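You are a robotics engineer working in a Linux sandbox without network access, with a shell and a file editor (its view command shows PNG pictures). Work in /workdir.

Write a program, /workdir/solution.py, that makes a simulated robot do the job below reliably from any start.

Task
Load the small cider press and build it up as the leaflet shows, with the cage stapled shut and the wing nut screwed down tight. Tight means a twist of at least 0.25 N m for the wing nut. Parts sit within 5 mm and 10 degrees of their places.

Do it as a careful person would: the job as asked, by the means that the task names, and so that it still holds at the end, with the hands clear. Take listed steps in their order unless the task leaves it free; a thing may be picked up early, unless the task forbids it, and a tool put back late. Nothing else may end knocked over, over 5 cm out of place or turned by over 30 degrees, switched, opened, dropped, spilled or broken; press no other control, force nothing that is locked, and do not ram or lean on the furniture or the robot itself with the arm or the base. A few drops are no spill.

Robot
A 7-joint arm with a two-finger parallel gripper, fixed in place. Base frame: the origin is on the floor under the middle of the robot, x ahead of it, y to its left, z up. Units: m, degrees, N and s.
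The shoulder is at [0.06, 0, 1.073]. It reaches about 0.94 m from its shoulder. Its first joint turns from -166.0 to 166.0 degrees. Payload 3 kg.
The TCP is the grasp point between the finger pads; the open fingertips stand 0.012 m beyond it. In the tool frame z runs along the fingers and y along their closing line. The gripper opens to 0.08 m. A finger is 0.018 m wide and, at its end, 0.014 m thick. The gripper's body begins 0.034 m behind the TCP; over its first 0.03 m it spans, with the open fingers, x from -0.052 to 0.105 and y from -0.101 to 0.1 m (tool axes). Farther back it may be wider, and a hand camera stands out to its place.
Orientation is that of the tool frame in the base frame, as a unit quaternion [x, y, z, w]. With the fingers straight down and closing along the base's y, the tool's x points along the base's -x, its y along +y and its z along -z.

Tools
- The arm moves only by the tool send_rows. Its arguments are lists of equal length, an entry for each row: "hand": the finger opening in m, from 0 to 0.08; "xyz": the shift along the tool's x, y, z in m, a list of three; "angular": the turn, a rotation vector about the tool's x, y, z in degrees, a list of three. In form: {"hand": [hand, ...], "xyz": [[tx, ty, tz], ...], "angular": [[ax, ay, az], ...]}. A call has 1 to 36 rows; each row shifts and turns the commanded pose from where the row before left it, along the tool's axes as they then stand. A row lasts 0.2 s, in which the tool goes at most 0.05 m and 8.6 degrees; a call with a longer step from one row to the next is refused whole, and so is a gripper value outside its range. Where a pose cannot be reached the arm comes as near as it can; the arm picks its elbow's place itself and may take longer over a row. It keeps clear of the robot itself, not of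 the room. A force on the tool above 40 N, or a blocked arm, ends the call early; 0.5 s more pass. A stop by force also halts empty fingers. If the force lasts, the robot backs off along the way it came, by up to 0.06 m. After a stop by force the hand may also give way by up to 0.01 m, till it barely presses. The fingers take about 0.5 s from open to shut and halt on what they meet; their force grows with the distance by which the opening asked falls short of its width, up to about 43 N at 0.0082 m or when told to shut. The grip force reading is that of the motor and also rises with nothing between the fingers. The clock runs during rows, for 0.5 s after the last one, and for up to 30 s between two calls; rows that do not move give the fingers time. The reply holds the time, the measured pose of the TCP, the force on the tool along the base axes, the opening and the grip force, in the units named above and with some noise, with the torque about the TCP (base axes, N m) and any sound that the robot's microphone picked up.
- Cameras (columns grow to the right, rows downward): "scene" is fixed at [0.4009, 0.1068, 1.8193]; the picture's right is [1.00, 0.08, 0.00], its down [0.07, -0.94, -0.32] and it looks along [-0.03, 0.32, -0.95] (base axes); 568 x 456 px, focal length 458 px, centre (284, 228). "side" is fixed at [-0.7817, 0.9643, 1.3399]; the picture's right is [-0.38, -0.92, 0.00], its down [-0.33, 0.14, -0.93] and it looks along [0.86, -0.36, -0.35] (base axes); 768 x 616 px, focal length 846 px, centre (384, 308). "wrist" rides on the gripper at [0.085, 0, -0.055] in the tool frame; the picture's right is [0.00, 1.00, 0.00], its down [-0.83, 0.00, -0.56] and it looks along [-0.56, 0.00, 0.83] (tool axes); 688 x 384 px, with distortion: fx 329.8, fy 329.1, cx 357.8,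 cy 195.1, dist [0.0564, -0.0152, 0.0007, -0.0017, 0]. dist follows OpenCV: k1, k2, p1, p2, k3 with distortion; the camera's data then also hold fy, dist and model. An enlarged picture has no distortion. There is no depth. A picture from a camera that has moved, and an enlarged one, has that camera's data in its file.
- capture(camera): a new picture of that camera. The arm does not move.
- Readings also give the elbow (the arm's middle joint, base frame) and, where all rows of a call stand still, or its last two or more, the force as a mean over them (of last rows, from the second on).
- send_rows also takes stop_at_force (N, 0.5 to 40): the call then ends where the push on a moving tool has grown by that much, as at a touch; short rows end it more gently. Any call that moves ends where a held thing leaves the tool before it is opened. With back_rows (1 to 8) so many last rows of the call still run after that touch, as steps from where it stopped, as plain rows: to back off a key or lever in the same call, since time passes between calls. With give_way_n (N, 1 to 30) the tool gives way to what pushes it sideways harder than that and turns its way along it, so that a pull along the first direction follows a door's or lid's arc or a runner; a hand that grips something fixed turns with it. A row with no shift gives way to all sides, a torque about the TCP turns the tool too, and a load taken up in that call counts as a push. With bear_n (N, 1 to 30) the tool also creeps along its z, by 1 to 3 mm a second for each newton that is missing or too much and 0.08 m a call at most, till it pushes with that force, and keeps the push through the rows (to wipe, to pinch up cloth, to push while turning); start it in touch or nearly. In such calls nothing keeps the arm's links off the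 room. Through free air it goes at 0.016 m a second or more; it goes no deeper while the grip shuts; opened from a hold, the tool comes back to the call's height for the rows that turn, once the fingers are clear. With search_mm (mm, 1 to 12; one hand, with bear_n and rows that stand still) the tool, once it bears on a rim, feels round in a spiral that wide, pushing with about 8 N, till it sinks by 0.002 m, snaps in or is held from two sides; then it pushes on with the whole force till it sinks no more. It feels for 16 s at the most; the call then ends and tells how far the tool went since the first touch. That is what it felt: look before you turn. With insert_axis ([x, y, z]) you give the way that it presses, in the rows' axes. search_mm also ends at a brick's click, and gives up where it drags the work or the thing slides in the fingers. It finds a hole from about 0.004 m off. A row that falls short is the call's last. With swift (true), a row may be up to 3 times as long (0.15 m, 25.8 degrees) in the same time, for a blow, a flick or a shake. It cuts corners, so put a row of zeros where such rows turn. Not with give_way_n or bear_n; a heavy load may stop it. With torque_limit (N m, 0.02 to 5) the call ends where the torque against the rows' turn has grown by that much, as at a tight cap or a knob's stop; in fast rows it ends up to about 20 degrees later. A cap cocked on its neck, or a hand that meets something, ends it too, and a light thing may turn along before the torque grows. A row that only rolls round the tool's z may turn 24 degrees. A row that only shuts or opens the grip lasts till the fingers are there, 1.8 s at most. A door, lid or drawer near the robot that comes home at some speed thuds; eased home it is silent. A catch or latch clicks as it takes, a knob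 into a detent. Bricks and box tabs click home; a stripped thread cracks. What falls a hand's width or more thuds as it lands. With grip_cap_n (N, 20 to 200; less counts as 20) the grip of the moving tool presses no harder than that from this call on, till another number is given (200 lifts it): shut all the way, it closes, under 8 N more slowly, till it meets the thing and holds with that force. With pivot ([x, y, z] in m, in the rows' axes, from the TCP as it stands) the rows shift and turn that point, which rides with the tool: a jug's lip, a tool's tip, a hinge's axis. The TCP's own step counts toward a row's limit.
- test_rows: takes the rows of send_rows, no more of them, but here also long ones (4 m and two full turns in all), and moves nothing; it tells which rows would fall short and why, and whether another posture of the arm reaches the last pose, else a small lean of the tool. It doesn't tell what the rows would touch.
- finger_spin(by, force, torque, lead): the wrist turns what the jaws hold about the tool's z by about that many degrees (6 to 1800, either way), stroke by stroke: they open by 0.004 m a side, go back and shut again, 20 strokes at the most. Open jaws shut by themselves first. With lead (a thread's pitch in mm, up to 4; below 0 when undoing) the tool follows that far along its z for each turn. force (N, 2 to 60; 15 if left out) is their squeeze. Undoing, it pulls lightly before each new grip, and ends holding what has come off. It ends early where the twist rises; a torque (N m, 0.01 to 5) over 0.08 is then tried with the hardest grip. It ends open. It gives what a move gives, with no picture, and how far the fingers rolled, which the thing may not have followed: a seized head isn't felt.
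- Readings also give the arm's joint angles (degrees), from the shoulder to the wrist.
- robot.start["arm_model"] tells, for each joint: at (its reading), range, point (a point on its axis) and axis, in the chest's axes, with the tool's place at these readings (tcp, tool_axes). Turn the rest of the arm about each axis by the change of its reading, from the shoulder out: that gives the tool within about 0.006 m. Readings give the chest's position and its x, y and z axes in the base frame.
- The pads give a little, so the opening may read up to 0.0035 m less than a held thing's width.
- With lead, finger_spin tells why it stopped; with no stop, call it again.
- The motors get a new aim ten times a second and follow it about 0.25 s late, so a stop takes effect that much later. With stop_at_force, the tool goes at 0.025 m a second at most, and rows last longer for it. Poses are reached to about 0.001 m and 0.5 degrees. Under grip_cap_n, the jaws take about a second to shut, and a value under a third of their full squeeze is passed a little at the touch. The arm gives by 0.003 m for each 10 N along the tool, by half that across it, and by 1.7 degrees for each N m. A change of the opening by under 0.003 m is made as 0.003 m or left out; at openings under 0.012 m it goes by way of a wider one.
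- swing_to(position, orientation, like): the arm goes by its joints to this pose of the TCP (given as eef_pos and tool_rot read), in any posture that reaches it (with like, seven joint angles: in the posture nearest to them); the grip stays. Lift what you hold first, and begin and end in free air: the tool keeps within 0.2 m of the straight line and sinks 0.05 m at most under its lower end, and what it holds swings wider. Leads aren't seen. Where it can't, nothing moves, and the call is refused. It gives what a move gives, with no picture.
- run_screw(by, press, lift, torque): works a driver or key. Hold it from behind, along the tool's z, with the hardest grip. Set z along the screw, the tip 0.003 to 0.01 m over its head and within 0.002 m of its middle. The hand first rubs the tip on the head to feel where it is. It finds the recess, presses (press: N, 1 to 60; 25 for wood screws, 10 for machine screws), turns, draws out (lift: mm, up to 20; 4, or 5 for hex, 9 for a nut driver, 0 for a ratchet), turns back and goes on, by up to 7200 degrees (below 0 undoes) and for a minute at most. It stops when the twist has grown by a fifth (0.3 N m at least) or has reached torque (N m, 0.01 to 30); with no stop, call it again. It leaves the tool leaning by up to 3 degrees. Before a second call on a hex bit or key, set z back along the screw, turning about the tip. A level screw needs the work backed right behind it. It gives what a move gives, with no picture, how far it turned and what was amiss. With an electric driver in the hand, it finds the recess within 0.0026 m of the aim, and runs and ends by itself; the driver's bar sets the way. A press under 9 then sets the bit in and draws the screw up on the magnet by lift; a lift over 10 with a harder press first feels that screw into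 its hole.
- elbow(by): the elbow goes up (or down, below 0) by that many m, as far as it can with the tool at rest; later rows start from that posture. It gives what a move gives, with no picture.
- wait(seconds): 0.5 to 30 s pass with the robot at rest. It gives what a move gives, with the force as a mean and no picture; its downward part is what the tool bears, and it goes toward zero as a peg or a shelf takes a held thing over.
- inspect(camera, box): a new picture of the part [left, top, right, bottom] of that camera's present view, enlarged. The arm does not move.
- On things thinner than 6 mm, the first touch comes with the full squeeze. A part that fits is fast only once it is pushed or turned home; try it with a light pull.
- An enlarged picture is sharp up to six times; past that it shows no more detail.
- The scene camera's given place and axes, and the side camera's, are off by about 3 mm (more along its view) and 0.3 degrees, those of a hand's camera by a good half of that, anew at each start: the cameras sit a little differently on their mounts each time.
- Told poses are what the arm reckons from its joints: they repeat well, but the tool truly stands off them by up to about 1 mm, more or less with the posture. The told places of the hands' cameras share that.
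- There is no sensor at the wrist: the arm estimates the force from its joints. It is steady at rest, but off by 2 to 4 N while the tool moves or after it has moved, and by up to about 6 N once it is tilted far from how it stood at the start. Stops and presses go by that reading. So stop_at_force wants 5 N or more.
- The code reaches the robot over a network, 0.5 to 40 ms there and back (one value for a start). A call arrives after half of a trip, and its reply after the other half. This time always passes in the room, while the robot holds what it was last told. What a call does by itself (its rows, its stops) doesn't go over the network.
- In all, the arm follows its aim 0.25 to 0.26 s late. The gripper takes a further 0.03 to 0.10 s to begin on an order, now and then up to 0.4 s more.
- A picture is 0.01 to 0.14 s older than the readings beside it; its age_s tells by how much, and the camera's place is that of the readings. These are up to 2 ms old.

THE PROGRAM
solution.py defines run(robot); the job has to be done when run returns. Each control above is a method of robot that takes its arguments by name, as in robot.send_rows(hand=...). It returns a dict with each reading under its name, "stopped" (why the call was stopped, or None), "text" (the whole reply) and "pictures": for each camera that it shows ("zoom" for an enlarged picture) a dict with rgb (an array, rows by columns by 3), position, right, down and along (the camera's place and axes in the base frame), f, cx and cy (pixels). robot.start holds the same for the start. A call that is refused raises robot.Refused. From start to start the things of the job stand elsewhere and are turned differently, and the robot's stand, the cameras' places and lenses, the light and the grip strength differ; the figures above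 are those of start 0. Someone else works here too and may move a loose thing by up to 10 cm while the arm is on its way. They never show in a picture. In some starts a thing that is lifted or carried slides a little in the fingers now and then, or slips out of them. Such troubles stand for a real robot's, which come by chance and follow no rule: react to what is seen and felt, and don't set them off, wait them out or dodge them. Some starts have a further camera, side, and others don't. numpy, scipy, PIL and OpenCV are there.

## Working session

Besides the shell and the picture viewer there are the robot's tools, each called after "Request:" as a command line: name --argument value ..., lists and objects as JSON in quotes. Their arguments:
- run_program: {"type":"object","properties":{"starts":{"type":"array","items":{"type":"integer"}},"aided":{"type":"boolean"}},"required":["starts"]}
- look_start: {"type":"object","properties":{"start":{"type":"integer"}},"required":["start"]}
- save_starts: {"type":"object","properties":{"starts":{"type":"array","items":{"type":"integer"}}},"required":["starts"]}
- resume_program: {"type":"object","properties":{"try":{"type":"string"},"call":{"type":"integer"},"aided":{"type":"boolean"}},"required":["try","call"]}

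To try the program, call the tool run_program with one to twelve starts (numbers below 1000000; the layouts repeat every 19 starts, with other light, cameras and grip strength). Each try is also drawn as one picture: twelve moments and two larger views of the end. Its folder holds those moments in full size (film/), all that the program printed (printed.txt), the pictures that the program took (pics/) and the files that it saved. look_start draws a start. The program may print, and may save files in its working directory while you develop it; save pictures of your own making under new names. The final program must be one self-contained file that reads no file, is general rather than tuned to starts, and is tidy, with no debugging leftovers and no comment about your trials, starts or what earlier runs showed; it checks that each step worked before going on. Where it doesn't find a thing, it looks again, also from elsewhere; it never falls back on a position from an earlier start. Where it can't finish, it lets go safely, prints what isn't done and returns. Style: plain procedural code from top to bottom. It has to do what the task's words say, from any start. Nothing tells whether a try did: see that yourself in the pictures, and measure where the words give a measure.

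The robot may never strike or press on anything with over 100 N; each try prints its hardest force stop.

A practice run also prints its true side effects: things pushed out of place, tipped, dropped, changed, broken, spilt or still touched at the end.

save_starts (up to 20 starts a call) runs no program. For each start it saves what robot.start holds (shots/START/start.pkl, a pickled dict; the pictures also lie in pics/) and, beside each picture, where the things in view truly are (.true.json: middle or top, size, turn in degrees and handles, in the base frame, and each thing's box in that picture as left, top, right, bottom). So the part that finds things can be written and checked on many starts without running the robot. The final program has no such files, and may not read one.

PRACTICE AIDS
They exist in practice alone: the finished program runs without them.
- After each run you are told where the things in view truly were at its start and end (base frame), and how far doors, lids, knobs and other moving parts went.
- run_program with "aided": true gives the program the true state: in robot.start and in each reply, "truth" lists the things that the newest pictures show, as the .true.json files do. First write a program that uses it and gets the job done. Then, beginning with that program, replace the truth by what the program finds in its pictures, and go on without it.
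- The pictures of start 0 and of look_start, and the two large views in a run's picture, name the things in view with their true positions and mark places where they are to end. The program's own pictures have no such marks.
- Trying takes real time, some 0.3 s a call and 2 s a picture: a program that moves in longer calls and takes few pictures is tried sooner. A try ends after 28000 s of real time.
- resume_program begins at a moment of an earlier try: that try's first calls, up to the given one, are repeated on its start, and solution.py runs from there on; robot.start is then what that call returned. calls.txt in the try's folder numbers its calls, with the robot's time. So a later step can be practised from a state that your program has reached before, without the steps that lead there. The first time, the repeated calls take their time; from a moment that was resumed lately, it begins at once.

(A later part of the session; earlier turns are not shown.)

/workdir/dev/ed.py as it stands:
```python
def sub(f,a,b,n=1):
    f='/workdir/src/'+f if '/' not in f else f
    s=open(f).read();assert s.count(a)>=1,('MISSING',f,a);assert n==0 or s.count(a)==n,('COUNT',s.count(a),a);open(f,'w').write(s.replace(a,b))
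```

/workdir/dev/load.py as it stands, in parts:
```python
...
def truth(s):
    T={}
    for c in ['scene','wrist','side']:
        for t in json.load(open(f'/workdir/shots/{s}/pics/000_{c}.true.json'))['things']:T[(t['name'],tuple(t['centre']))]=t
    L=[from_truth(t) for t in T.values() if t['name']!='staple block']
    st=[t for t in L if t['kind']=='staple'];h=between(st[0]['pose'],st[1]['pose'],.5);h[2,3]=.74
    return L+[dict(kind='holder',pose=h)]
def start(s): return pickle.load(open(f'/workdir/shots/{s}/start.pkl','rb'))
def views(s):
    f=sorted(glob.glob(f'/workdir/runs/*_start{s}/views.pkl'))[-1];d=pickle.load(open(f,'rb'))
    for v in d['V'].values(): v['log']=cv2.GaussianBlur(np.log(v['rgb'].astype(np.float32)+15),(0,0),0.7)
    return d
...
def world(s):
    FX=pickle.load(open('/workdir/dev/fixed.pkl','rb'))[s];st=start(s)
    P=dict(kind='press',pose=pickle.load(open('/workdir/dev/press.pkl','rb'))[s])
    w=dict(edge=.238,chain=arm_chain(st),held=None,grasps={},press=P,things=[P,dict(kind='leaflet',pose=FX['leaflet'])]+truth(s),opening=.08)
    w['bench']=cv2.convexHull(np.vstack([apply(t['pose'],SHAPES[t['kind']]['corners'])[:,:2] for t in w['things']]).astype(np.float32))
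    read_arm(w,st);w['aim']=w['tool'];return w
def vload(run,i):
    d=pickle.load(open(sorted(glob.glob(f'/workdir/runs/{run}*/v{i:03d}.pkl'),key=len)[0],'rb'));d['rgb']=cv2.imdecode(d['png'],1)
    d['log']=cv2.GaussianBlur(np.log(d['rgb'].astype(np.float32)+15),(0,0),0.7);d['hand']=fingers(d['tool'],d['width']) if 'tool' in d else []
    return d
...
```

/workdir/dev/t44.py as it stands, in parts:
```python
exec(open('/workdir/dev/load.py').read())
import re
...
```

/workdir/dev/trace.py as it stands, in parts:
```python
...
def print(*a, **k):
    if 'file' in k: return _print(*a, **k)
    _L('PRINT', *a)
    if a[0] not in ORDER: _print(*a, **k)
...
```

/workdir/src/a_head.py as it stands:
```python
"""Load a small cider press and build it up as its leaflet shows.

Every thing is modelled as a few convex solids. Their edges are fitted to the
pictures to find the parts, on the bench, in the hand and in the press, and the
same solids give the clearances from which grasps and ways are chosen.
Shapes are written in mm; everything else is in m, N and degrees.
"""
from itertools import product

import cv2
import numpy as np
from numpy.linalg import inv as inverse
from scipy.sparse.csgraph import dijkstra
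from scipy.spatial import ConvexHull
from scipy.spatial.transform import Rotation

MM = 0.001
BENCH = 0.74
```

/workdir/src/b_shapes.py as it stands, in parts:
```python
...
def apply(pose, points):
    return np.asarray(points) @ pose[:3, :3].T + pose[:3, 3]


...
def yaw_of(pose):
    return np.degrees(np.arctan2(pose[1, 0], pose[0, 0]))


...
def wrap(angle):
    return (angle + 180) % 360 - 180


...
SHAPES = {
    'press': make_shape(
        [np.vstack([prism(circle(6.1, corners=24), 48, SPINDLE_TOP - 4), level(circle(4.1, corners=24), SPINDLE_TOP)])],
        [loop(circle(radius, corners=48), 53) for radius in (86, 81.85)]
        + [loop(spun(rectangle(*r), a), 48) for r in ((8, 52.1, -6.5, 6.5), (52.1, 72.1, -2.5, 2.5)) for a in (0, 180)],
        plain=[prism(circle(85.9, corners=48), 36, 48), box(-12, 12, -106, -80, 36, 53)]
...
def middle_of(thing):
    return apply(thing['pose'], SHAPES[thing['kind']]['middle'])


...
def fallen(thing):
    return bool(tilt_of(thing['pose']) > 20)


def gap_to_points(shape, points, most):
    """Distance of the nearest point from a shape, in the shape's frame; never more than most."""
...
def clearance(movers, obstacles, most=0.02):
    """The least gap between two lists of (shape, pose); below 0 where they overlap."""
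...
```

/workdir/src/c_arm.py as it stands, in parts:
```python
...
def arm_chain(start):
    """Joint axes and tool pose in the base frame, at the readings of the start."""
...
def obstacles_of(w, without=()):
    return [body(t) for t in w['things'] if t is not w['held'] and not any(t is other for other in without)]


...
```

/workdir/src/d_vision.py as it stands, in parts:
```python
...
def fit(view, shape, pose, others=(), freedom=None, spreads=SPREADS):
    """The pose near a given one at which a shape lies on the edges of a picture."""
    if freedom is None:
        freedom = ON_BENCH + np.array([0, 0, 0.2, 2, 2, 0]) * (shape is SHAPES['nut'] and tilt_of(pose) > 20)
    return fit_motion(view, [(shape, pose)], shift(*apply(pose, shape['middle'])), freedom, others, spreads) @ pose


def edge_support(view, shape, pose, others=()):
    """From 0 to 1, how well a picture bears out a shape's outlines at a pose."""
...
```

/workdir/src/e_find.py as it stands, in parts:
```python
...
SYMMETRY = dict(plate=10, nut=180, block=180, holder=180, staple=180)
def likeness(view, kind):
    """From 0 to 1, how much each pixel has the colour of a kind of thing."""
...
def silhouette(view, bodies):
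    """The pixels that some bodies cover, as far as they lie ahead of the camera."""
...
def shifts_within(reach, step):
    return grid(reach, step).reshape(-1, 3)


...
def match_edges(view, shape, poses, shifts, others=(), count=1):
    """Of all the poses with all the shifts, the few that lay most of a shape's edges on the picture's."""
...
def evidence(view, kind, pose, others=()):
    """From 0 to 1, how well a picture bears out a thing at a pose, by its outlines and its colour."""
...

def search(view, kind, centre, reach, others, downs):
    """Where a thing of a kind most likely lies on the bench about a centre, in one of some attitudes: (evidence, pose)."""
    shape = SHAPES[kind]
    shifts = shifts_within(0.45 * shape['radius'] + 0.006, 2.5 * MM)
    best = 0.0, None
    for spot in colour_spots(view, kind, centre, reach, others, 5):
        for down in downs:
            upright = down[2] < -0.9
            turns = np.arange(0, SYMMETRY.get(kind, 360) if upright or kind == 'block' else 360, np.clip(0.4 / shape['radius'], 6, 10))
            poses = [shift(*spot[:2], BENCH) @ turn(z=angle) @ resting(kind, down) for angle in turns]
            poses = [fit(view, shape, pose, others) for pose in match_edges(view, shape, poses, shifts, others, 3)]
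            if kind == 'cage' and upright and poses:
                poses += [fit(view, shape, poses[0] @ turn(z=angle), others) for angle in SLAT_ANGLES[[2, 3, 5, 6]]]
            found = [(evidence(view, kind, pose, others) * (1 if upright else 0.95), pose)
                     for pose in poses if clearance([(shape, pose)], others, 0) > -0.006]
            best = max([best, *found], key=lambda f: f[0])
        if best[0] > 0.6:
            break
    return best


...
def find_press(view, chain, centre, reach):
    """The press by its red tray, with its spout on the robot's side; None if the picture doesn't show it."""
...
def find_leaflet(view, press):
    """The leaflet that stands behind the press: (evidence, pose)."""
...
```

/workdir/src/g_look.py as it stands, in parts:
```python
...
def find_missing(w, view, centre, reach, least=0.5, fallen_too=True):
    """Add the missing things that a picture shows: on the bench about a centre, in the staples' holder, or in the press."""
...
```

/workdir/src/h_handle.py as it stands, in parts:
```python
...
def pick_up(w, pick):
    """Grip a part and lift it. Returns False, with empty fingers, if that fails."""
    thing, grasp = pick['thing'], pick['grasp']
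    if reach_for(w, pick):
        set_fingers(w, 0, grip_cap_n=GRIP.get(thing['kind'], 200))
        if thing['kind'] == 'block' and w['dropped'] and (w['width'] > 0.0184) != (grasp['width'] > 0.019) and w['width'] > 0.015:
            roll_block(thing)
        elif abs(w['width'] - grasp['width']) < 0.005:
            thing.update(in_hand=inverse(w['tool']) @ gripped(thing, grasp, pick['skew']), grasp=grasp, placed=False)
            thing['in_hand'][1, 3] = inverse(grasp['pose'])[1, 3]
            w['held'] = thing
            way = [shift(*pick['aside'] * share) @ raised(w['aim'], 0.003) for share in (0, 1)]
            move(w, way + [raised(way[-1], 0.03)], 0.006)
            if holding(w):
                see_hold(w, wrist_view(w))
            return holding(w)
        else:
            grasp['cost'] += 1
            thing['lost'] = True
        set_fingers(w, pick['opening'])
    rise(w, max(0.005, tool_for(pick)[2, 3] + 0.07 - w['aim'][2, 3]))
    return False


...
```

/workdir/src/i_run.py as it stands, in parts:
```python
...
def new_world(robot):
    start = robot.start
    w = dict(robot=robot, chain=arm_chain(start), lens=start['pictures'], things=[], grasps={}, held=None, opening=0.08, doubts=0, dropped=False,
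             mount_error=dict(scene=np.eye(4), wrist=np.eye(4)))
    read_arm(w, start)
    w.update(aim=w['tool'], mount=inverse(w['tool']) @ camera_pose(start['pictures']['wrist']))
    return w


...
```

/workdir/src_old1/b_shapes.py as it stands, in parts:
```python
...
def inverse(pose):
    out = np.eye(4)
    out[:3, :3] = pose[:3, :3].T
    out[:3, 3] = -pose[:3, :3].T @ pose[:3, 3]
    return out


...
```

View /workdir/a.png

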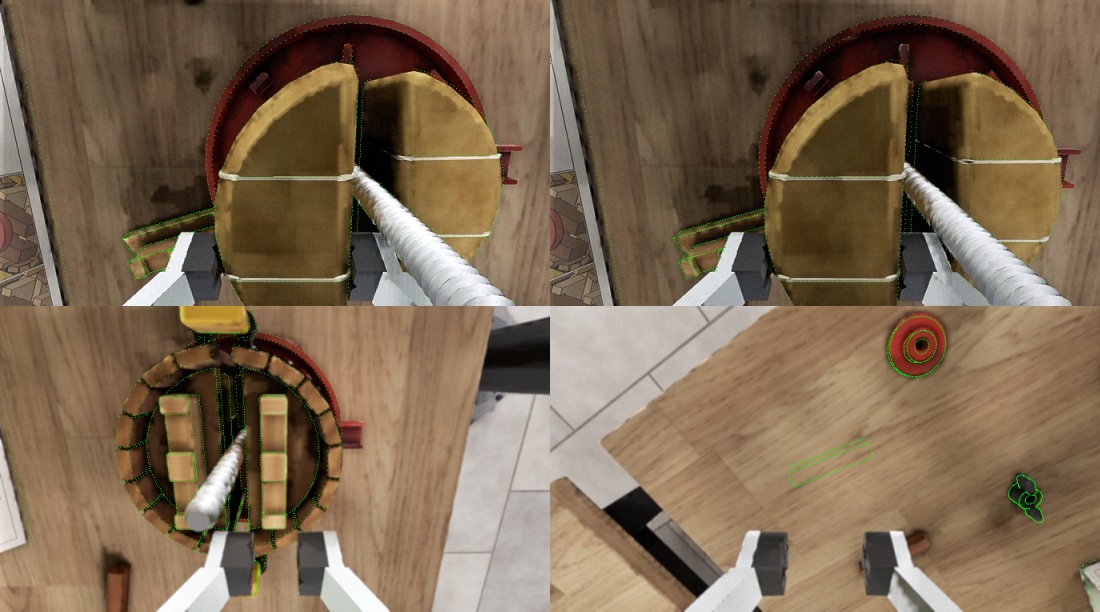

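```bash
cd /workdir && export OMP_NUM_THREADS=1 OPENBLAS_NUM_THREADS=1 && python3 - <<'E'
import sys; sys.path.insert(0,'dev')
from ed import sub
sub('e_find.py',"""def search(view, kind""","""def has_room(shape, pose, others):
    \"\"\"Whether a thing could be at a pose: it doesn't cut into the others, nor is it one of them over again.\"\"\"
    middles = [(other, apply(inverse(other_pose) @ pose, shape['middle'])) for other, other_pose in others]
    return clearance([(shape, pose)], others, 0) > -0.006 and all(
        np.linalg.norm(middle - other['middle']) > 0.012 and gap_to_points(other, middle[None], 0.001) > 0 for other, middle in middles)


def search(view, kind""")
sub('e_find.py',"""            found = [(evidence(view, kind, pose, others) * (1 if upright else 0.95), pose)
                     for pose in poses if clearance([(shape, pose)], others, 0) > -0.006]
""","""            found = [(evidence(view, kind, pose, others) * (1 if upright else 0.95), pose) for pose in poses if has_room(shape, pose, others)]
""")
sub('h_handle.py',"""        if thing['kind'] == 'block' and w['dropped'] and (w['width'] > 0.0184) != (grasp['width'] > 0.019) and w['width'] > 0.015:
""","""        unsure = thing['kind'] == 'block' and (w['dropped'] or fallen(thing))
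        if unsure and (w['width'] > 0.0184) != (grasp['width'] > 0.019) and w['width'] > 0.015:
""")
E
cat > dev/t45.py <<'E'
# survey on all saved first mosaics; lists what is missing/wrong and the weakest evidence
exec(open('/workdir/dev/load.py').read())
import time
np.set_printoptions(precision=2,suppress=True)
for run in sys.argv[1:]:
    s=int(run.split('start')[1])%19; v=vload(run,1); t0=time.time(); st=start(s); ch=arm_chain(st)
    w=dict(lens=st['pictures'],chain=ch,held=None,tool=np.eye(4),opening=.08,width=.08)
    press=find_press(v,ch,pickle.load(open('/workdir/dev/press.pkl','rb'))[s][:3,3],.5)
    w['press']=dict(kind='press',pose=press); w['things']=[w['press'],dict(kind='leaflet',pose=find_leaflet(v,press)[1])]
    find_missing(w,v,press[:3,3],.62,.3,False); out=[]
    for t in truth(s):
        c=[o for o in w['things'] if o['kind']==t['kind'] and np.linalg.norm(middle_of(o)-middle_of(t))<.02]
        if not c:
            others=obstacles_of(w); p=fit(v,SHAPES[t['kind']],match_edges(v,SHAPES[t['kind']],[t['pose']],shifts_within(.015,MM))[0])
            px=np.argwhere(silhouette(v,[(SHAPES[t['kind']],p)])); likeness(v,'block')
            out.append(('MISSING',t['kind'],round(evidence(v,t['kind'],p,others),2),round(edge_support(v,SHAPES[t['kind']],p),2),np.median(v['tones'][px[:,0],px[:,1]],0)))
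        else:
            e=evidence(v,t['kind'],c[0]['pose'],obstacles_of(w,[c[0]]))
            if e<.45: out.append((t['kind'],round(float(e),2)))
            if abs(wrap((yaw_of(c[0]['pose'])-yaw_of(t['pose']))*360/SYMMETRY.get(t['kind'],360)))>20 and t['kind']!='plate': out.append(('TURNED',t['kind']))
    print(run[-2:],len(w['things']),out,flush=True)
E
(python3 dev/t45.py $(cd runs; ls -d 050_start* 051_start6*) > /tmp/o1.txt 2>&1 &) ; python3 dev/t45.py $(cd runs; ls -d 051_start7* 052_start*) > /tmp/o2.txt 2>&1; sleep 5; cat /tmp/o1.txt /tmp/o2.txt | sed 's/np.float64//g; s/np.float32//g' | tr '\n' ';'
```

```text
57 15 [];58 15 [];59 15 [];60 15 [];61 15 [];62 15 [];63 15 [];64 15 [];65 15 [];66 15 [];67 15 [('block', 0.43)];68 15 [];69 15 [];70 15 [];71 15 [];72 15 [('block', 0.31)];73 15 [];74 15 [];75 15 [];76 15 [];77 15 [];78 15 [];79 15 [];80 15 [];81 15 [];82 15 [];83 15 [];84 15 [];85 15 [];86 14 [('MISSING', 'block', (0.27), 0.71, array([ 0.25,  0.16, -0.89], dtype=float32))];
```

```bash
cd /workdir && cat mk.sh && wc -l src/*.py && cat src/i_run.py && grep -n "COLOURS" -A12 src/d_vision.py src/e_find.py src/b_shapes.py src/a_head.py | head -80
```

```text
#!/bin/sh
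# mk.sh [extra dev files]: solution.py = src + trace + extras ; mk.sh final: src only
cd /workdir
if [ "$1" = final ]; then cat src/*.py > solution.py; else cat src/*.py dev/trace.py "$@" > solution.py; fi
python3 -m py_compile solution.py && wc -l solution.py
    19 src/a_head.py
   249 src/b_shapes.py
   373 src/c_arm.py
   209 src/d_vision.py
   199 src/e_find.py
   452 src/f_plan.py
   213 src/g_look.py
   293 src/h_handle.py
   100 src/i_run.py
  2107 total


# ---------------------------------------------------------------- the job

def shift_part(w, pick, spot=None):
    """Pick a part up and put it into the press, or at a spot on the bench if one is given or the press won't take it."""
    thing, origin = pick['thing'], pick['thing']['pose']
    if not pick_up(w, pick) or (spot is None and put_in_press(w)):
        return
    thing['moves'] = thing.get('moves', 0) + 1
    if spot is not None and put_on_bench(w, spot):
        return
    spot = spot_on_bench(w, thing, present_grasp(w)) if on_bench(w, thing) or thing['kind'] != 'staple' else None
    require(put_on_bench(w, origin if spot is None else spot), f"a {thing['kind']} cannot be set down")


def move_aside(w, thing, most=np.inf):
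    """Move a part to where it is better taken from, if there is a pick that costs no more than most. Returns whether there is."""
    for _ in range(4):
        pick = best_pick(w, thing, 1.5)
        if not pick or pick['cost'] > most:
            break
        spot = spot_on_bench(w, thing, pick['grasp'])
        if spot is not None:
            shift_part(w, pick, spot)
            return True
        pick['grasp']['cost'] += 2
    return False


def next_step(w, kind):
    """Do one thing towards putting a part of this kind into the press."""
    for thing in loose(w, ORDER[3:]) if kind in ORDER[:2] else []:
        near = np.linalg.norm((middle_of(thing) - w['press']['pose'][:3, 3])[:2]) < 0.33
        if near and not best_pick(built_up_to(w, thing['kind']), thing, 8) and move_aside(w, thing):
            return
    things, places = loose(w, [kind]), free_places(w, kind)
    if kind == 'nut' and np.linalg.norm(middle_of(things[0]) - apply(places[0], SHAPES['nut']['middle'])) < 0.012:
        screw_down(w, things[0])
        return
    pick = plan_direct(w, things, places, TIPS if kind == 'staple' else TIPS[:1])
    if pick and kind != 'staple' and pick['cost'] > 3 and not pick['thing'].get('moves'):
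        needless = pick['cost'] - min([cost for cost, _ in best_placings(w, pick['thing'], places)], default=np.inf)
        if needless > 2.5 and move_aside(w, pick['thing'], needless - 2):
            return
    if pick:
        shift_part(w, pick)
    else:
        things.sort(key=lambda thing: thing.get('moves', 0))
        things_out = [thing for thing in things if kind != 'staple' or fallen(thing)]
        if not any(move_aside(w, thing) for thing in things_out) and not any(push_out(w, thing) for thing in things_out):
            w['doubts'] += 1
            require(w['doubts'] < 4, f'no {kind} can be reached')
            for thing in things:
                thing['lost'] = True


def build(w):
    for kind in ORDER:
        for _ in range(20):
            if missing_kinds(w) or any(thing.get('lost') for thing in w['things']):
                look_round(w)
            if not free_places(w, kind):
                break
            next_step(w, kind)
        require(not free_places(w, kind), f'a {kind} is not in its place')


def new_world(robot):
    start = robot.start
    w = dict(robot=robot, chain=arm_chain(start), lens=start['pictures'], things=[], grasps={}, held=None, opening=0.08, doubts=0, dropped=False,
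             mount_error=dict(scene=np.eye(4), wrist=np.eye(4)))
    read_arm(w, start)
    w.update(aim=w['tool'], mount=inverse(w['tool']) @ camera_pose(start['pictures']['wrist']))
    return w


def stand_clear(w):
    """Set down what the hand may still hold, and take the hand up."""
    if holding(w):
        spot = spot_on_bench(w, w['held'], present_grasp(w))
        if spot is None or not put_on_bench(w, spot):
            move(w, [raised(w['aim'], BENCH - w['aim'][2, 3])], 0.005, stop_at_force=8)
            if holding(w):
                let_go(w)
    elif w['opening'] == 0:
        set_fingers(w, release_opening(w['width']))
    rise(w, max(0.01, BENCH + 0.3 - w['aim'][2, 3]))


def run(robot):
    w = new_world(robot)
    try:
        survey(w)
        build(w)
        print('The press is built up and the wing nut is tight.')
    except (RuntimeError, robot.Refused) as trouble:
        left = [kind for kind in ORDER if sum(thing['kind'] == kind and bool(thing.get('placed')) for thing in w['things']) < COUNTS[kind]]
        print(f"Not done: {trouble}. Still to be fitted: {', '.join(left)}.")
    stand_clear(w)
src/e_find.py:6:COLOURS = {
src/e_find.py-7-    'press': ((0.75, -0.1, -0.8), (0.25, 0.12, 0.5)), 'plate': ((0.73, -0.12, -0.75), (0.22, 0.1, 0.4)),
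src/e_find.py-8-    'leaflet': ((-0.19, -0.22, 0.5), (0.07, 0.08, 0.5)), 'nut': ((-0.2, -0.25, -1.1), (0.11, 0.13, 0.5)),
src/e_find.py-9-    'bundle': ((-0.02, 0.25, 0.42), (0.06, 0.07, 0.35)), 'cage': ((0.12, 0.13, -0.2), (0.08, 0.13, 0.5)),
src/e_find.py-10-    'block': ((0.21, 0.07, -0.38), (0.075, 0.1, 0.4)), 'board': ((0.065, 0.14, 0.1), (0.06, 0.06, 0.45)),
src/e_find.py-11-    'holder': ((0.02, 0.12, 0.37), (0.055, 0.06, 0.3)), 'staple': ((0.05, 0.63, 0.15), (0.11, 0.2, 0.6)),
src/e_find.py-12-    'bench': ((0, 0.02, 0), (0.08, 0.08, 0.6)), 'iron': ((-0.2, -0.25, -1.15), (0.15, 0.18, 0.6)),
src/e_find.py-13-}
src/e_find.py-14-# How a part that has fallen over may lie: the direction of its frame that then points down.
src/e_find.py-15-DOWNS = dict(bundle=[(0, -1, 0), (0, 1, 0)], cage=[(0, 1, 0), (0, -1, 0)], staple=[(1, 0, 0), (0, 1, 0)],
src/e_find.py-16-             board=[(0, 0, 1), (0, 0.73, 0.68), (0, -0.92, 0.4)], block=[(1, 0, 0), (0, 1, 0)], plate=[(0, 0, 1), (1, 0, 0)],
src/e_find.py-17-             nut=[(0.3, 1, 0), (0, 1, 0), (-0.3, 1, 0), (0, 0.67, 0.74)])
src/e_find.py-18-FARTHEST = 1.02  # nothing farther from the robot's middle could be reached
--
src/e_find.py:29:    mean, spread = np.float32(COLOURS[kind])
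src/e_find.py-30-    return np.exp(-0.5 * (((view['tones'] - mean) / spread) ** 2).sum(2))
src/e_find.py-31-
src/e_find.py-32-
src/e_find.py-33-def bench_mask(view):
src/e_find.py-34-    """The hull of the largest wooden face in a picture."""
src/e_find.py-35-    wood = cv2.morphologyEx((likeness(view, 'bench') > 0.3).astype(np.uint8), cv2.MORPH_OPEN, np.ones((7, 7)))
src/e_find.py-36-    outlines = cv2.findContours(wood, cv2.RETR_EXTERNAL, cv2.CHAIN_APPROX_SIMPLE)[0]
src/e_find.py-37-    if view['camera'] == 'wrist' or not outlines:
src/e_find.py-38-        return np.ones_like(wood)
src/e_find.py-39-    return cv2.dilate(cv2.fillConvexPoly(wood * 0, cv2.convexHull(max(outlines, key=cv2.contourArea)), 1), np.ones((15, 15)))
src/e_find.py-40-
src/e_find.py-41-
```

```bash
cd /workdir && cat dev/t45.py
```

```text
# survey on all saved first mosaics; lists what is missing/wrong and the weakest evidence
exec(open('/workdir/dev/load.py').read())
import time
np.set_printoptions(precision=2,suppress=True)
for run in sys.argv[1:]:
    s=int(run.split('start')[1])%19; v=vload(run,1); t0=time.time(); st=start(s); ch=arm_chain(st)
    w=dict(lens=st['pictures'],chain=ch,held=None,tool=np.eye(4),opening=.08,width=.08)
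    press=find_press(v,ch,pickle.load(open('/workdir/dev/press.pkl','rb'))[s][:3,3],.5)
    w['press']=dict(kind='press',pose=press); w['things']=[w['press'],dict(kind='leaflet',pose=find_leaflet(v,press)[1])]
    find_missing(w,v,press[:3,3],.62,.3,False); out=[]
    for t in truth(s):
        c=[o for o in w['things'] if o['kind']==t['kind'] and np.linalg.norm(middle_of(o)-middle_of(t))<.02]
        if not c:
            others=obstacles_of(w); p=fit(v,SHAPES[t['kind']],match_edges(v,SHAPES[t['kind']],[t['pose']],shifts_within(.015,MM))[0])
            px=np.argwhere(silhouette(v,[(SHAPES[t['kind']],p)])); likeness(v,'block')
            out.append(('MISSING',t['kind'],round(evidence(v,t['kind'],p,others),2),round(edge_support(v,SHAPES[t['kind']],p),2),np.median(v['tones'][px[:,0],px[:,1]],0)))
        else:
            e=evidence(v,t['kind'],c[0]['pose'],obstacles_of(w,[c[0]]))
            if e<.45: out.append((t['kind'],round(float(e),2)))
            if abs(wrap((yaw_of(c[0]['pose'])-yaw_of(t['pose']))*360/SYMMETRY.get(t['kind'],360)))>20 and t['kind']!='plate': out.append(('TURNED',t['kind']))
    print(run[-2:],len(w['things']),out,flush=True)
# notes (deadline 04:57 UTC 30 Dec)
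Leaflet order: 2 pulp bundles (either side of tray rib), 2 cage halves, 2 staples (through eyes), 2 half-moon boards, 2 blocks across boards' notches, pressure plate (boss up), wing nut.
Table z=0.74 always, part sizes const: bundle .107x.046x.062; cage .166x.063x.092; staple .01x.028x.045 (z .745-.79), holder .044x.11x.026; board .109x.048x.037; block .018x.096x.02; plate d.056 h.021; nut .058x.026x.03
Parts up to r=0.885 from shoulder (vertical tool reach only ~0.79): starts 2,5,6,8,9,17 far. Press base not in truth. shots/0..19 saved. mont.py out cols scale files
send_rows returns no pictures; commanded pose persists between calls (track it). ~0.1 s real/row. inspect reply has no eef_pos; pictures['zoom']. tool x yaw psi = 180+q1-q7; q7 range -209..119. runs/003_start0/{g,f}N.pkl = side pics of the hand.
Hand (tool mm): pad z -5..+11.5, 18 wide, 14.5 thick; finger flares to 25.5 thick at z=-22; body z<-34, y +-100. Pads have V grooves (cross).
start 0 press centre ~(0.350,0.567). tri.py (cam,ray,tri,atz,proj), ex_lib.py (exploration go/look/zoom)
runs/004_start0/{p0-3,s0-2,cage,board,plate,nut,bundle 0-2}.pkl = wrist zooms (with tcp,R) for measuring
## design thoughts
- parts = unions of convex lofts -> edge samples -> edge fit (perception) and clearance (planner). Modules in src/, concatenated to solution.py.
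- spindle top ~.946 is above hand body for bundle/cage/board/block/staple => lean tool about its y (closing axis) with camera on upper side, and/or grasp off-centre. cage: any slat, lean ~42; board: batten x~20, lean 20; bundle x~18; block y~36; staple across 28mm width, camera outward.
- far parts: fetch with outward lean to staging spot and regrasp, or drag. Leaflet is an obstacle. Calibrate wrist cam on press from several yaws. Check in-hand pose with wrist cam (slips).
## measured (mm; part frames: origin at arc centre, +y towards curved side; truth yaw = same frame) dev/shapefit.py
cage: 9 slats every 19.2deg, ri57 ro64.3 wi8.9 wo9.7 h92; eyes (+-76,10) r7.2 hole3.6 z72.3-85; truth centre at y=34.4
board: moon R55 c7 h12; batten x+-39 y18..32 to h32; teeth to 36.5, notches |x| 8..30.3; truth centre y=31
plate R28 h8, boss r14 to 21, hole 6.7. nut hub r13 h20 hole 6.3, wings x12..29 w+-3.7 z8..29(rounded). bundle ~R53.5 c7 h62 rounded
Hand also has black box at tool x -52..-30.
press (frame: rib along x, spout at -y; start0 = (353.2,566.1) yaw -45.1): R86 Ri82.3 rim top 52, floor ~40, bottom 36; spindle r6 top ~201 (tip r4, chamfer 4); rib w6.4 r8..52.5, thin rib w2.3 to 72; lugs at 45deg r67.5-76.6 +-6 (sloped tops); spout +-9 to y=-106
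stack (above table): bundle top 102, cage top 132, eyes 112-125, staple head 125-149, board plate 114, notch floor 134, block top 154, plate top 175, nut 175-205
bundle design R54 c8. staple: head 10x28x24, legs r2.4 at y+-10, 21 long pointed; grip width reads 0.028
leaflet: bottom edge 418 long, top 135 back, 270 high; yaw differs from press by some degrees
hand tool mm: body x+-18 z-34..-102 (hull maybe +-31 at -93); box x-52..-30 y+-16 z-81..-45; camera cube centre(92,0,-66) lowest(95,-49); link7 r44 z<-110, knob towards (+x,-y)
plan: cage approaches sideways low (bottom 14 above floor), overshoot 2mm inward to push bundle in. Board play +-1.5, block +-2. carry low, straight over the table.
src/a_head,b_shapes written; dev/load.py execs src/* and gives truth(s), start(s), from_truth
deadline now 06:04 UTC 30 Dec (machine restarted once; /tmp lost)
```

```bash
cd /workdir && cat src/a_head.py src/e_find.py
```

```text
"""Load a small cider press and build it up as its leaflet shows.

Every thing is modelled as a few convex solids. Their edges are fitted to the
pictures to find the parts, on the bench, in the hand and in the press, and the
same solids give the clearances from which grasps and ways are chosen.
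Shapes are written in mm; everything else is in m, N and degrees.
"""
from itertools import product

import cv2
import numpy as np
from numpy.linalg import inv as inverse
from scipy.sparse.csgraph import dijkstra
from scipy.spatial import ConvexHull
from scipy.spatial.transform import Rotation

MM = 0.001
BENCH = 0.74



# ---------------------------------------------------------------- finding things

# Log red/green, log green/blue and log green of each thing against the bench's wood: the mean and the spread.
COLOURS = {
    'press': ((0.75, -0.1, -0.8), (0.25, 0.12, 0.5)), 'plate': ((0.73, -0.12, -0.75), (0.22, 0.1, 0.4)),
    'leaflet': ((-0.19, -0.22, 0.5), (0.07, 0.08, 0.5)), 'nut': ((-0.2, -0.25, -1.1), (0.11, 0.13, 0.5)),
    'bundle': ((-0.02, 0.25, 0.42), (0.06, 0.07, 0.35)), 'cage': ((0.12, 0.13, -0.2), (0.08, 0.13, 0.5)),
    'block': ((0.21, 0.07, -0.38), (0.075, 0.1, 0.4)), 'board': ((0.065, 0.14, 0.1), (0.06, 0.06, 0.45)),
    'holder': ((0.02, 0.12, 0.37), (0.055, 0.06, 0.3)), 'staple': ((0.05, 0.63, 0.15), (0.11, 0.2, 0.6)),
    'bench': ((0, 0.02, 0), (0.08, 0.08, 0.6)), 'iron': ((-0.2, -0.25, -1.15), (0.15, 0.18, 0.6)),
}
# How a part that has fallen over may lie: the direction of its frame that then points down.
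DOWNS = dict(bundle=[(0, -1, 0), (0, 1, 0)], cage=[(0, 1, 0), (0, -1, 0)], staple=[(1, 0, 0), (0, 1, 0)],
             board=[(0, 0, 1), (0, 0.73, 0.68), (0, -0.92, 0.4)], block=[(1, 0, 0), (0, 1, 0)], plate=[(0, 0, 1), (1, 0, 0)],
             nut=[(0.3, 1, 0), (0, 1, 0), (-0.3, 1, 0), (0, 0.67, 0.74)])
FARTHEST = 1.02  # nothing farther from the robot's middle could be reached
SYMMETRY = dict(plate=10, nut=180, block=180, holder=180, staple=180)


def likeness(view, kind):
    """From 0 to 1, how much each pixel has the colour of a kind of thing."""
    if 'tones' not in view:
        tones = view['log'] @ np.float32([[1, 0, 0], [-1, 1, 1], [0, -1, 0]])
        some = tones[::4, ::4].reshape(-1, 3)
        wood = some[(some[:, 0] > 0) & (some[:, 0] < 0.4) & (some[:, 1] > 0.12) & (some[:, 1] < 0.45)]
        view['tones'] = tones - np.median(wood if len(wood) > 50 else some, axis=0)
    mean, spread = np.float32(COLOURS[kind])
    return np.exp(-0.5 * (((view['tones'] - mean) / spread) ** 2).sum(2))


def bench_mask(view):
    """The hull of the largest wooden face in a picture."""
    wood = cv2.morphologyEx((likeness(view, 'bench') > 0.3).astype(np.uint8), cv2.MORPH_OPEN, np.ones((7, 7)))
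    outlines = cv2.findContours(wood, cv2.RETR_EXTERNAL, cv2.CHAIN_APPROX_SIMPLE)[0]
    if view['camera'] == 'wrist' or not outlines:
        return np.ones_like(wood)
    return cv2.dilate(cv2.fillConvexPoly(wood * 0, cv2.convexHull(max(outlines, key=cv2.contourArea)), 1), np.ones((15, 15)))


def silhouette(view, bodies):
    """The pixels that some bodies cover, as far as they lie ahead of the camera."""
    mask = np.zeros(view['rgb'].shape[:2], np.uint8)
    for points in (apply(pose, solid) for shape, pose in bodies for solid in shape['solids']):
        depths = (points - view['pose'][:3, 3]) @ view['pose'][:3, 2] - 0.02
        ahead, behind = np.flatnonzero(depths > 0)[:, None], depths <= 0
        cuts = points[ahead] + (points[behind] - points[ahead]) * (depths[ahead] / (depths[ahead] - depths[behind]))[..., None]
        if len(ahead):
            pixels = project(view, np.vstack([points[~behind], *cuts]))
            cv2.fillConvexPoly(mask, cv2.convexHull(np.clip(pixels, -30000, 30000).astype(np.int32)), 1)
    return mask > 0


def sample(image, pixels):
    return cv2.remap(image, (pixels - 0.5).astype(np.float32), None, cv2.INTER_LINEAR)


def edge_field(view):
    """The direction of the edges as a doubled angle, near 1 in length where they are strong."""
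    if 'field' not in view:
        slope = (cv2.Sobel(view['log'], -1, 1, 0) + 1j * cv2.Sobel(view['log'], -1, 0, 1)) / 8
        field = (slope ** 2).sum(2) / ((np.abs(slope) ** 2).sum(2) + 0.045 ** 2)
        blur = 1.3 * max(1, pixels_per_mm(view, on_level(view, view['centre'], BENCH + 0.03)[0]))
        view['field'] = cv2.GaussianBlur(np.dstack([field.real, field.imag]).astype(np.float32), (0, 0), blur)
    return view['field']


def grid(reach, step):
    line = np.arange(-reach, reach + step / 2, step)
    return np.stack([*np.meshgrid(line, line), np.zeros((len(line), len(line)))], axis=2)


def shifts_within(reach, step):
    return grid(reach, step).reshape(-1, 3)


def colour_spots(view, kind, centre, reach, others, count, height=None):
    """The places on the bench, about a centre, that have most of a thing's colour."""
    shape, step = SHAPES[kind], 4 * MM
    points = grid(reach, step) + [*centre[:2], BENCH + (0.7 * shape['high'][2] if height is None else height)]
    free, pixels = bench_mask(view) * ~silhouette(view, [*others, *view['hand']]), project(view, points)
    colour, edges = (cv2.GaussianBlur(sample(image * free, pixels), (0, 0), 0.25 * shape['radius'] / step)
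                     for image in (likeness(view, kind), np.linalg.norm(edge_field(view), axis=2) ** 2))
    amount = colour * np.sqrt(edges) * (np.linalg.norm(points[..., :2], axis=2) < FARTHEST)
    spots = []
    while len(spots) < count and amount.max() > 0.01:
        spots.append(points.reshape(-1, 3)[amount.argmax()])
        amount[np.linalg.norm(points - spots[-1], axis=2) < 0.7 * shape['radius']] = 0
    return spots


def match_edges(view, shape, poses, shifts, others=(), count=1):
    """Of all the poses with all the shifts, the few that lay most of a shape's edges on the picture's."""
    found, covered = [], silhouette(view, [*others, *view['hand']]).astype(np.float32)
    for pose in poses:
        points, _, normals, outline = seen_edges(view, shape, pose, most=220)
        if len(points) > 10:
            pixels = project(view, shifts[:, None] + points)
            doubled = np.c_[normals[:, 0] ** 2 - normals[:, 1] ** 2, 2 * normals.prod(1)] * (0.5 + outline[:, None])
            field = sample(edge_field(view), pixels) * (1 - sample(covered, pixels))[..., None]
            marks = np.einsum('spk,pk->s', field, doubled) / (0.5 + outline).sum()
            found.append((marks.max(), shift(*shifts[marks.argmax()]) @ pose))
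    return [pose for _, pose in sorted(found, key=lambda f: -f[0])[:count]]


def evidence(view, kind, pose, others=()):
    """From 0 to 1, how well a picture bears out a thing at a pose, by its outlines and its colour."""
    shape = SHAPES[kind]
    pixels, eye = np.argwhere(silhouette(view, [(shape, pose)]).T) + 0.5, view['pose'][:3, 3]
    pixels = pixels[::1 + len(pixels) // 400]
    distance = np.linalg.norm(apply(pose, shape['middle']) - eye) - 0.4 * shape['radius']
    points = eye + distance * unit(on_level(view, pixels, BENCH) - eye)
    seen = ~np.any([hidden(points, eye, *other) for other in [*others, *view['hand']]] + [np.zeros(len(points))], axis=0)
    if seen.sum() < max(30, 0.3 * len(seen)):
        return 0.0
    colour = sample(likeness(view, kind), pixels[None, seen]).mean() / (0.3 if kind == 'holder' else 0.4)
    mark = edge_support(view, shape, pose, others) * min(1, colour)
    if kind == 'cage':
        eyes = apply(pose, np.vstack([level(circle(5.4, x, EYE_Y, 12), EYE_TOP) for x in (-EYE_X, EYE_X)]) * MM)
        mark *= 0.6 + sample(likeness(view, 'iron'), project(view, eyes)[None]).mean()
    return mark


def has_room(shape, pose, others):
    """Whether a thing could be at a pose: it doesn't cut into the others, nor is it one of them over again."""
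    middles = [(other, apply(inverse(other_pose) @ pose, shape['middle'])) for other, other_pose in others]
    return clearance([(shape, pose)], others, 0) > -0.006 and all(
        np.linalg.norm(middle - other['middle']) > 0.012 and gap_to_points(other, middle[None], 0.001) > 0 for other, middle in middles)


def search(view, kind, centre, reach, others, downs):
    """Where a thing of a kind most likely lies on the bench about a centre, in one of some attitudes: (evidence, pose)."""
    shape = SHAPES[kind]
    shifts = shifts_within(0.45 * shape['radius'] + 0.006, 2.5 * MM)
    best = 0.0, None
    for spot in colour_spots(view, kind, centre, reach, others, 5):
        for down in downs:
            upright = down[2] < -0.9
            turns = np.arange(0, SYMMETRY.get(kind, 360) if upright or kind == 'block' else 360, np.clip(0.4 / shape['radius'], 6, 10))
            poses = [shift(*spot[:2], BENCH) @ turn(z=angle) @ resting(kind, down) for angle in turns]
            poses = [fit(view, shape, pose, others) for pose in match_edges(view, shape, poses, shifts, others, 3)]
            if kind == 'cage' and upright and poses:
                poses += [fit(view, shape, poses[0] @ turn(z=angle), others) for angle in SLAT_ANGLES[[2, 3, 5, 6]]]
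            found = [(evidence(view, kind, pose, others) * (1 if upright else 0.95), pose) for pose in poses if has_room(shape, pose, others)]
            best = max([best, *found], key=lambda f: f[0])
        if best[0] > 0.6:
            break
    return best


def find_parts(view, kinds, centre, reach, others, least, fallen_too):
    """Find things of these kinds. The surest are taken first, so that they don't distract from the rest."""
    found, missing = [], list(kinds)
    for needed in np.arange(0.5, least - 0.01, -0.1):
        for kind in list(missing):
            downs = [UPRIGHT] * (kind != 'staple') + DOWNS.get(kind, []) * fallen_too
            mark, pose = search(view, kind, centre, reach, others + [body(thing) for thing in found], downs)
            if mark > needed:
                found.append(dict(kind=kind, pose=pose))
                missing.remove(kind)
    return found


def find_press(view, chain, centre, reach):
    """The press by its red tray, with its spout on the robot's side; None if the picture doesn't show it."""
    shape = SHAPES['press']
    for spot in colour_spots(view, 'press', centre, reach, [], 1, FLOOR * MM):
        poses = [shift(*spot[:2], BENCH) @ turn(z=angle) for angle in bearing(chain, spot)[0] - 90 + np.arange(-88, 89, 4)]
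        pose = match_edges(view, shape, poses, shifts_within(0.02, 2.5 * MM))[0]
        pose = fit(view, shape, pose)
        if evidence(view, 'press', pose) > 0.2:
            return pose
    return None


def find_edge(view, press):
    """How far before the press the bench ends."""
    distances = np.arange(0.12, 0.45, 0.002)
    points = np.array([[[x, -y, 0] for x in np.linspace(-0.4, 0.4, 80)] for y in distances])
    wood = np.median(sample(likeness(view, 'bench'), project(view, apply(press, points))), axis=1)
    return distances[np.cumsum(wood - wood[:20].mean() / 2).argmax()]


def find_leaflet(view, press):
    """The leaflet that stands behind the press: (evidence, pose)."""
    shape, paper = SHAPES['leaflet'], cv2.GaussianBlur(likeness(view, 'leaflet'), (0, 0), 2)
    along, up = np.linspace(-0.2, 0.2, 30), np.linspace(0.05, 0.6, 8)
    inside = np.vstack([level(np.c_[along, 0 * along + 0.006], 0.012), *[np.outer(up, [0, 0.135, 0.27]) + [x, 0, 0] for x in (-0.203, 0.203)]])
    outside = np.vstack([level(np.c_[along, 0 * along - 0.008], 0), *[np.outer(up, [0, 0.135, 0.27]) + [x, 0, 0] for x in (-0.219, 0.219)]])
    shifts = grid(0.3, 5 * MM)[40:100].reshape(-1, 3) @ press[:3, :3].T
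    found = []
    for angle in range(-30, 31, 2):
        pose = press @ shift(y=0.2) @ turn(z=angle)
        marks = sum(sign * sample(paper, project(view, shifts[:, None] + apply(pose, points))).mean(1)
                    for sign, points in ((1, inside), (-1, outside)))
        found.append((marks.max(), shift(*shifts[marks.argmax()]) @ pose))
    mark, pose = max(found, key=lambda f: f[0])
    return mark, fit(view, shape, pose, spreads=(4, 3, 2))
```

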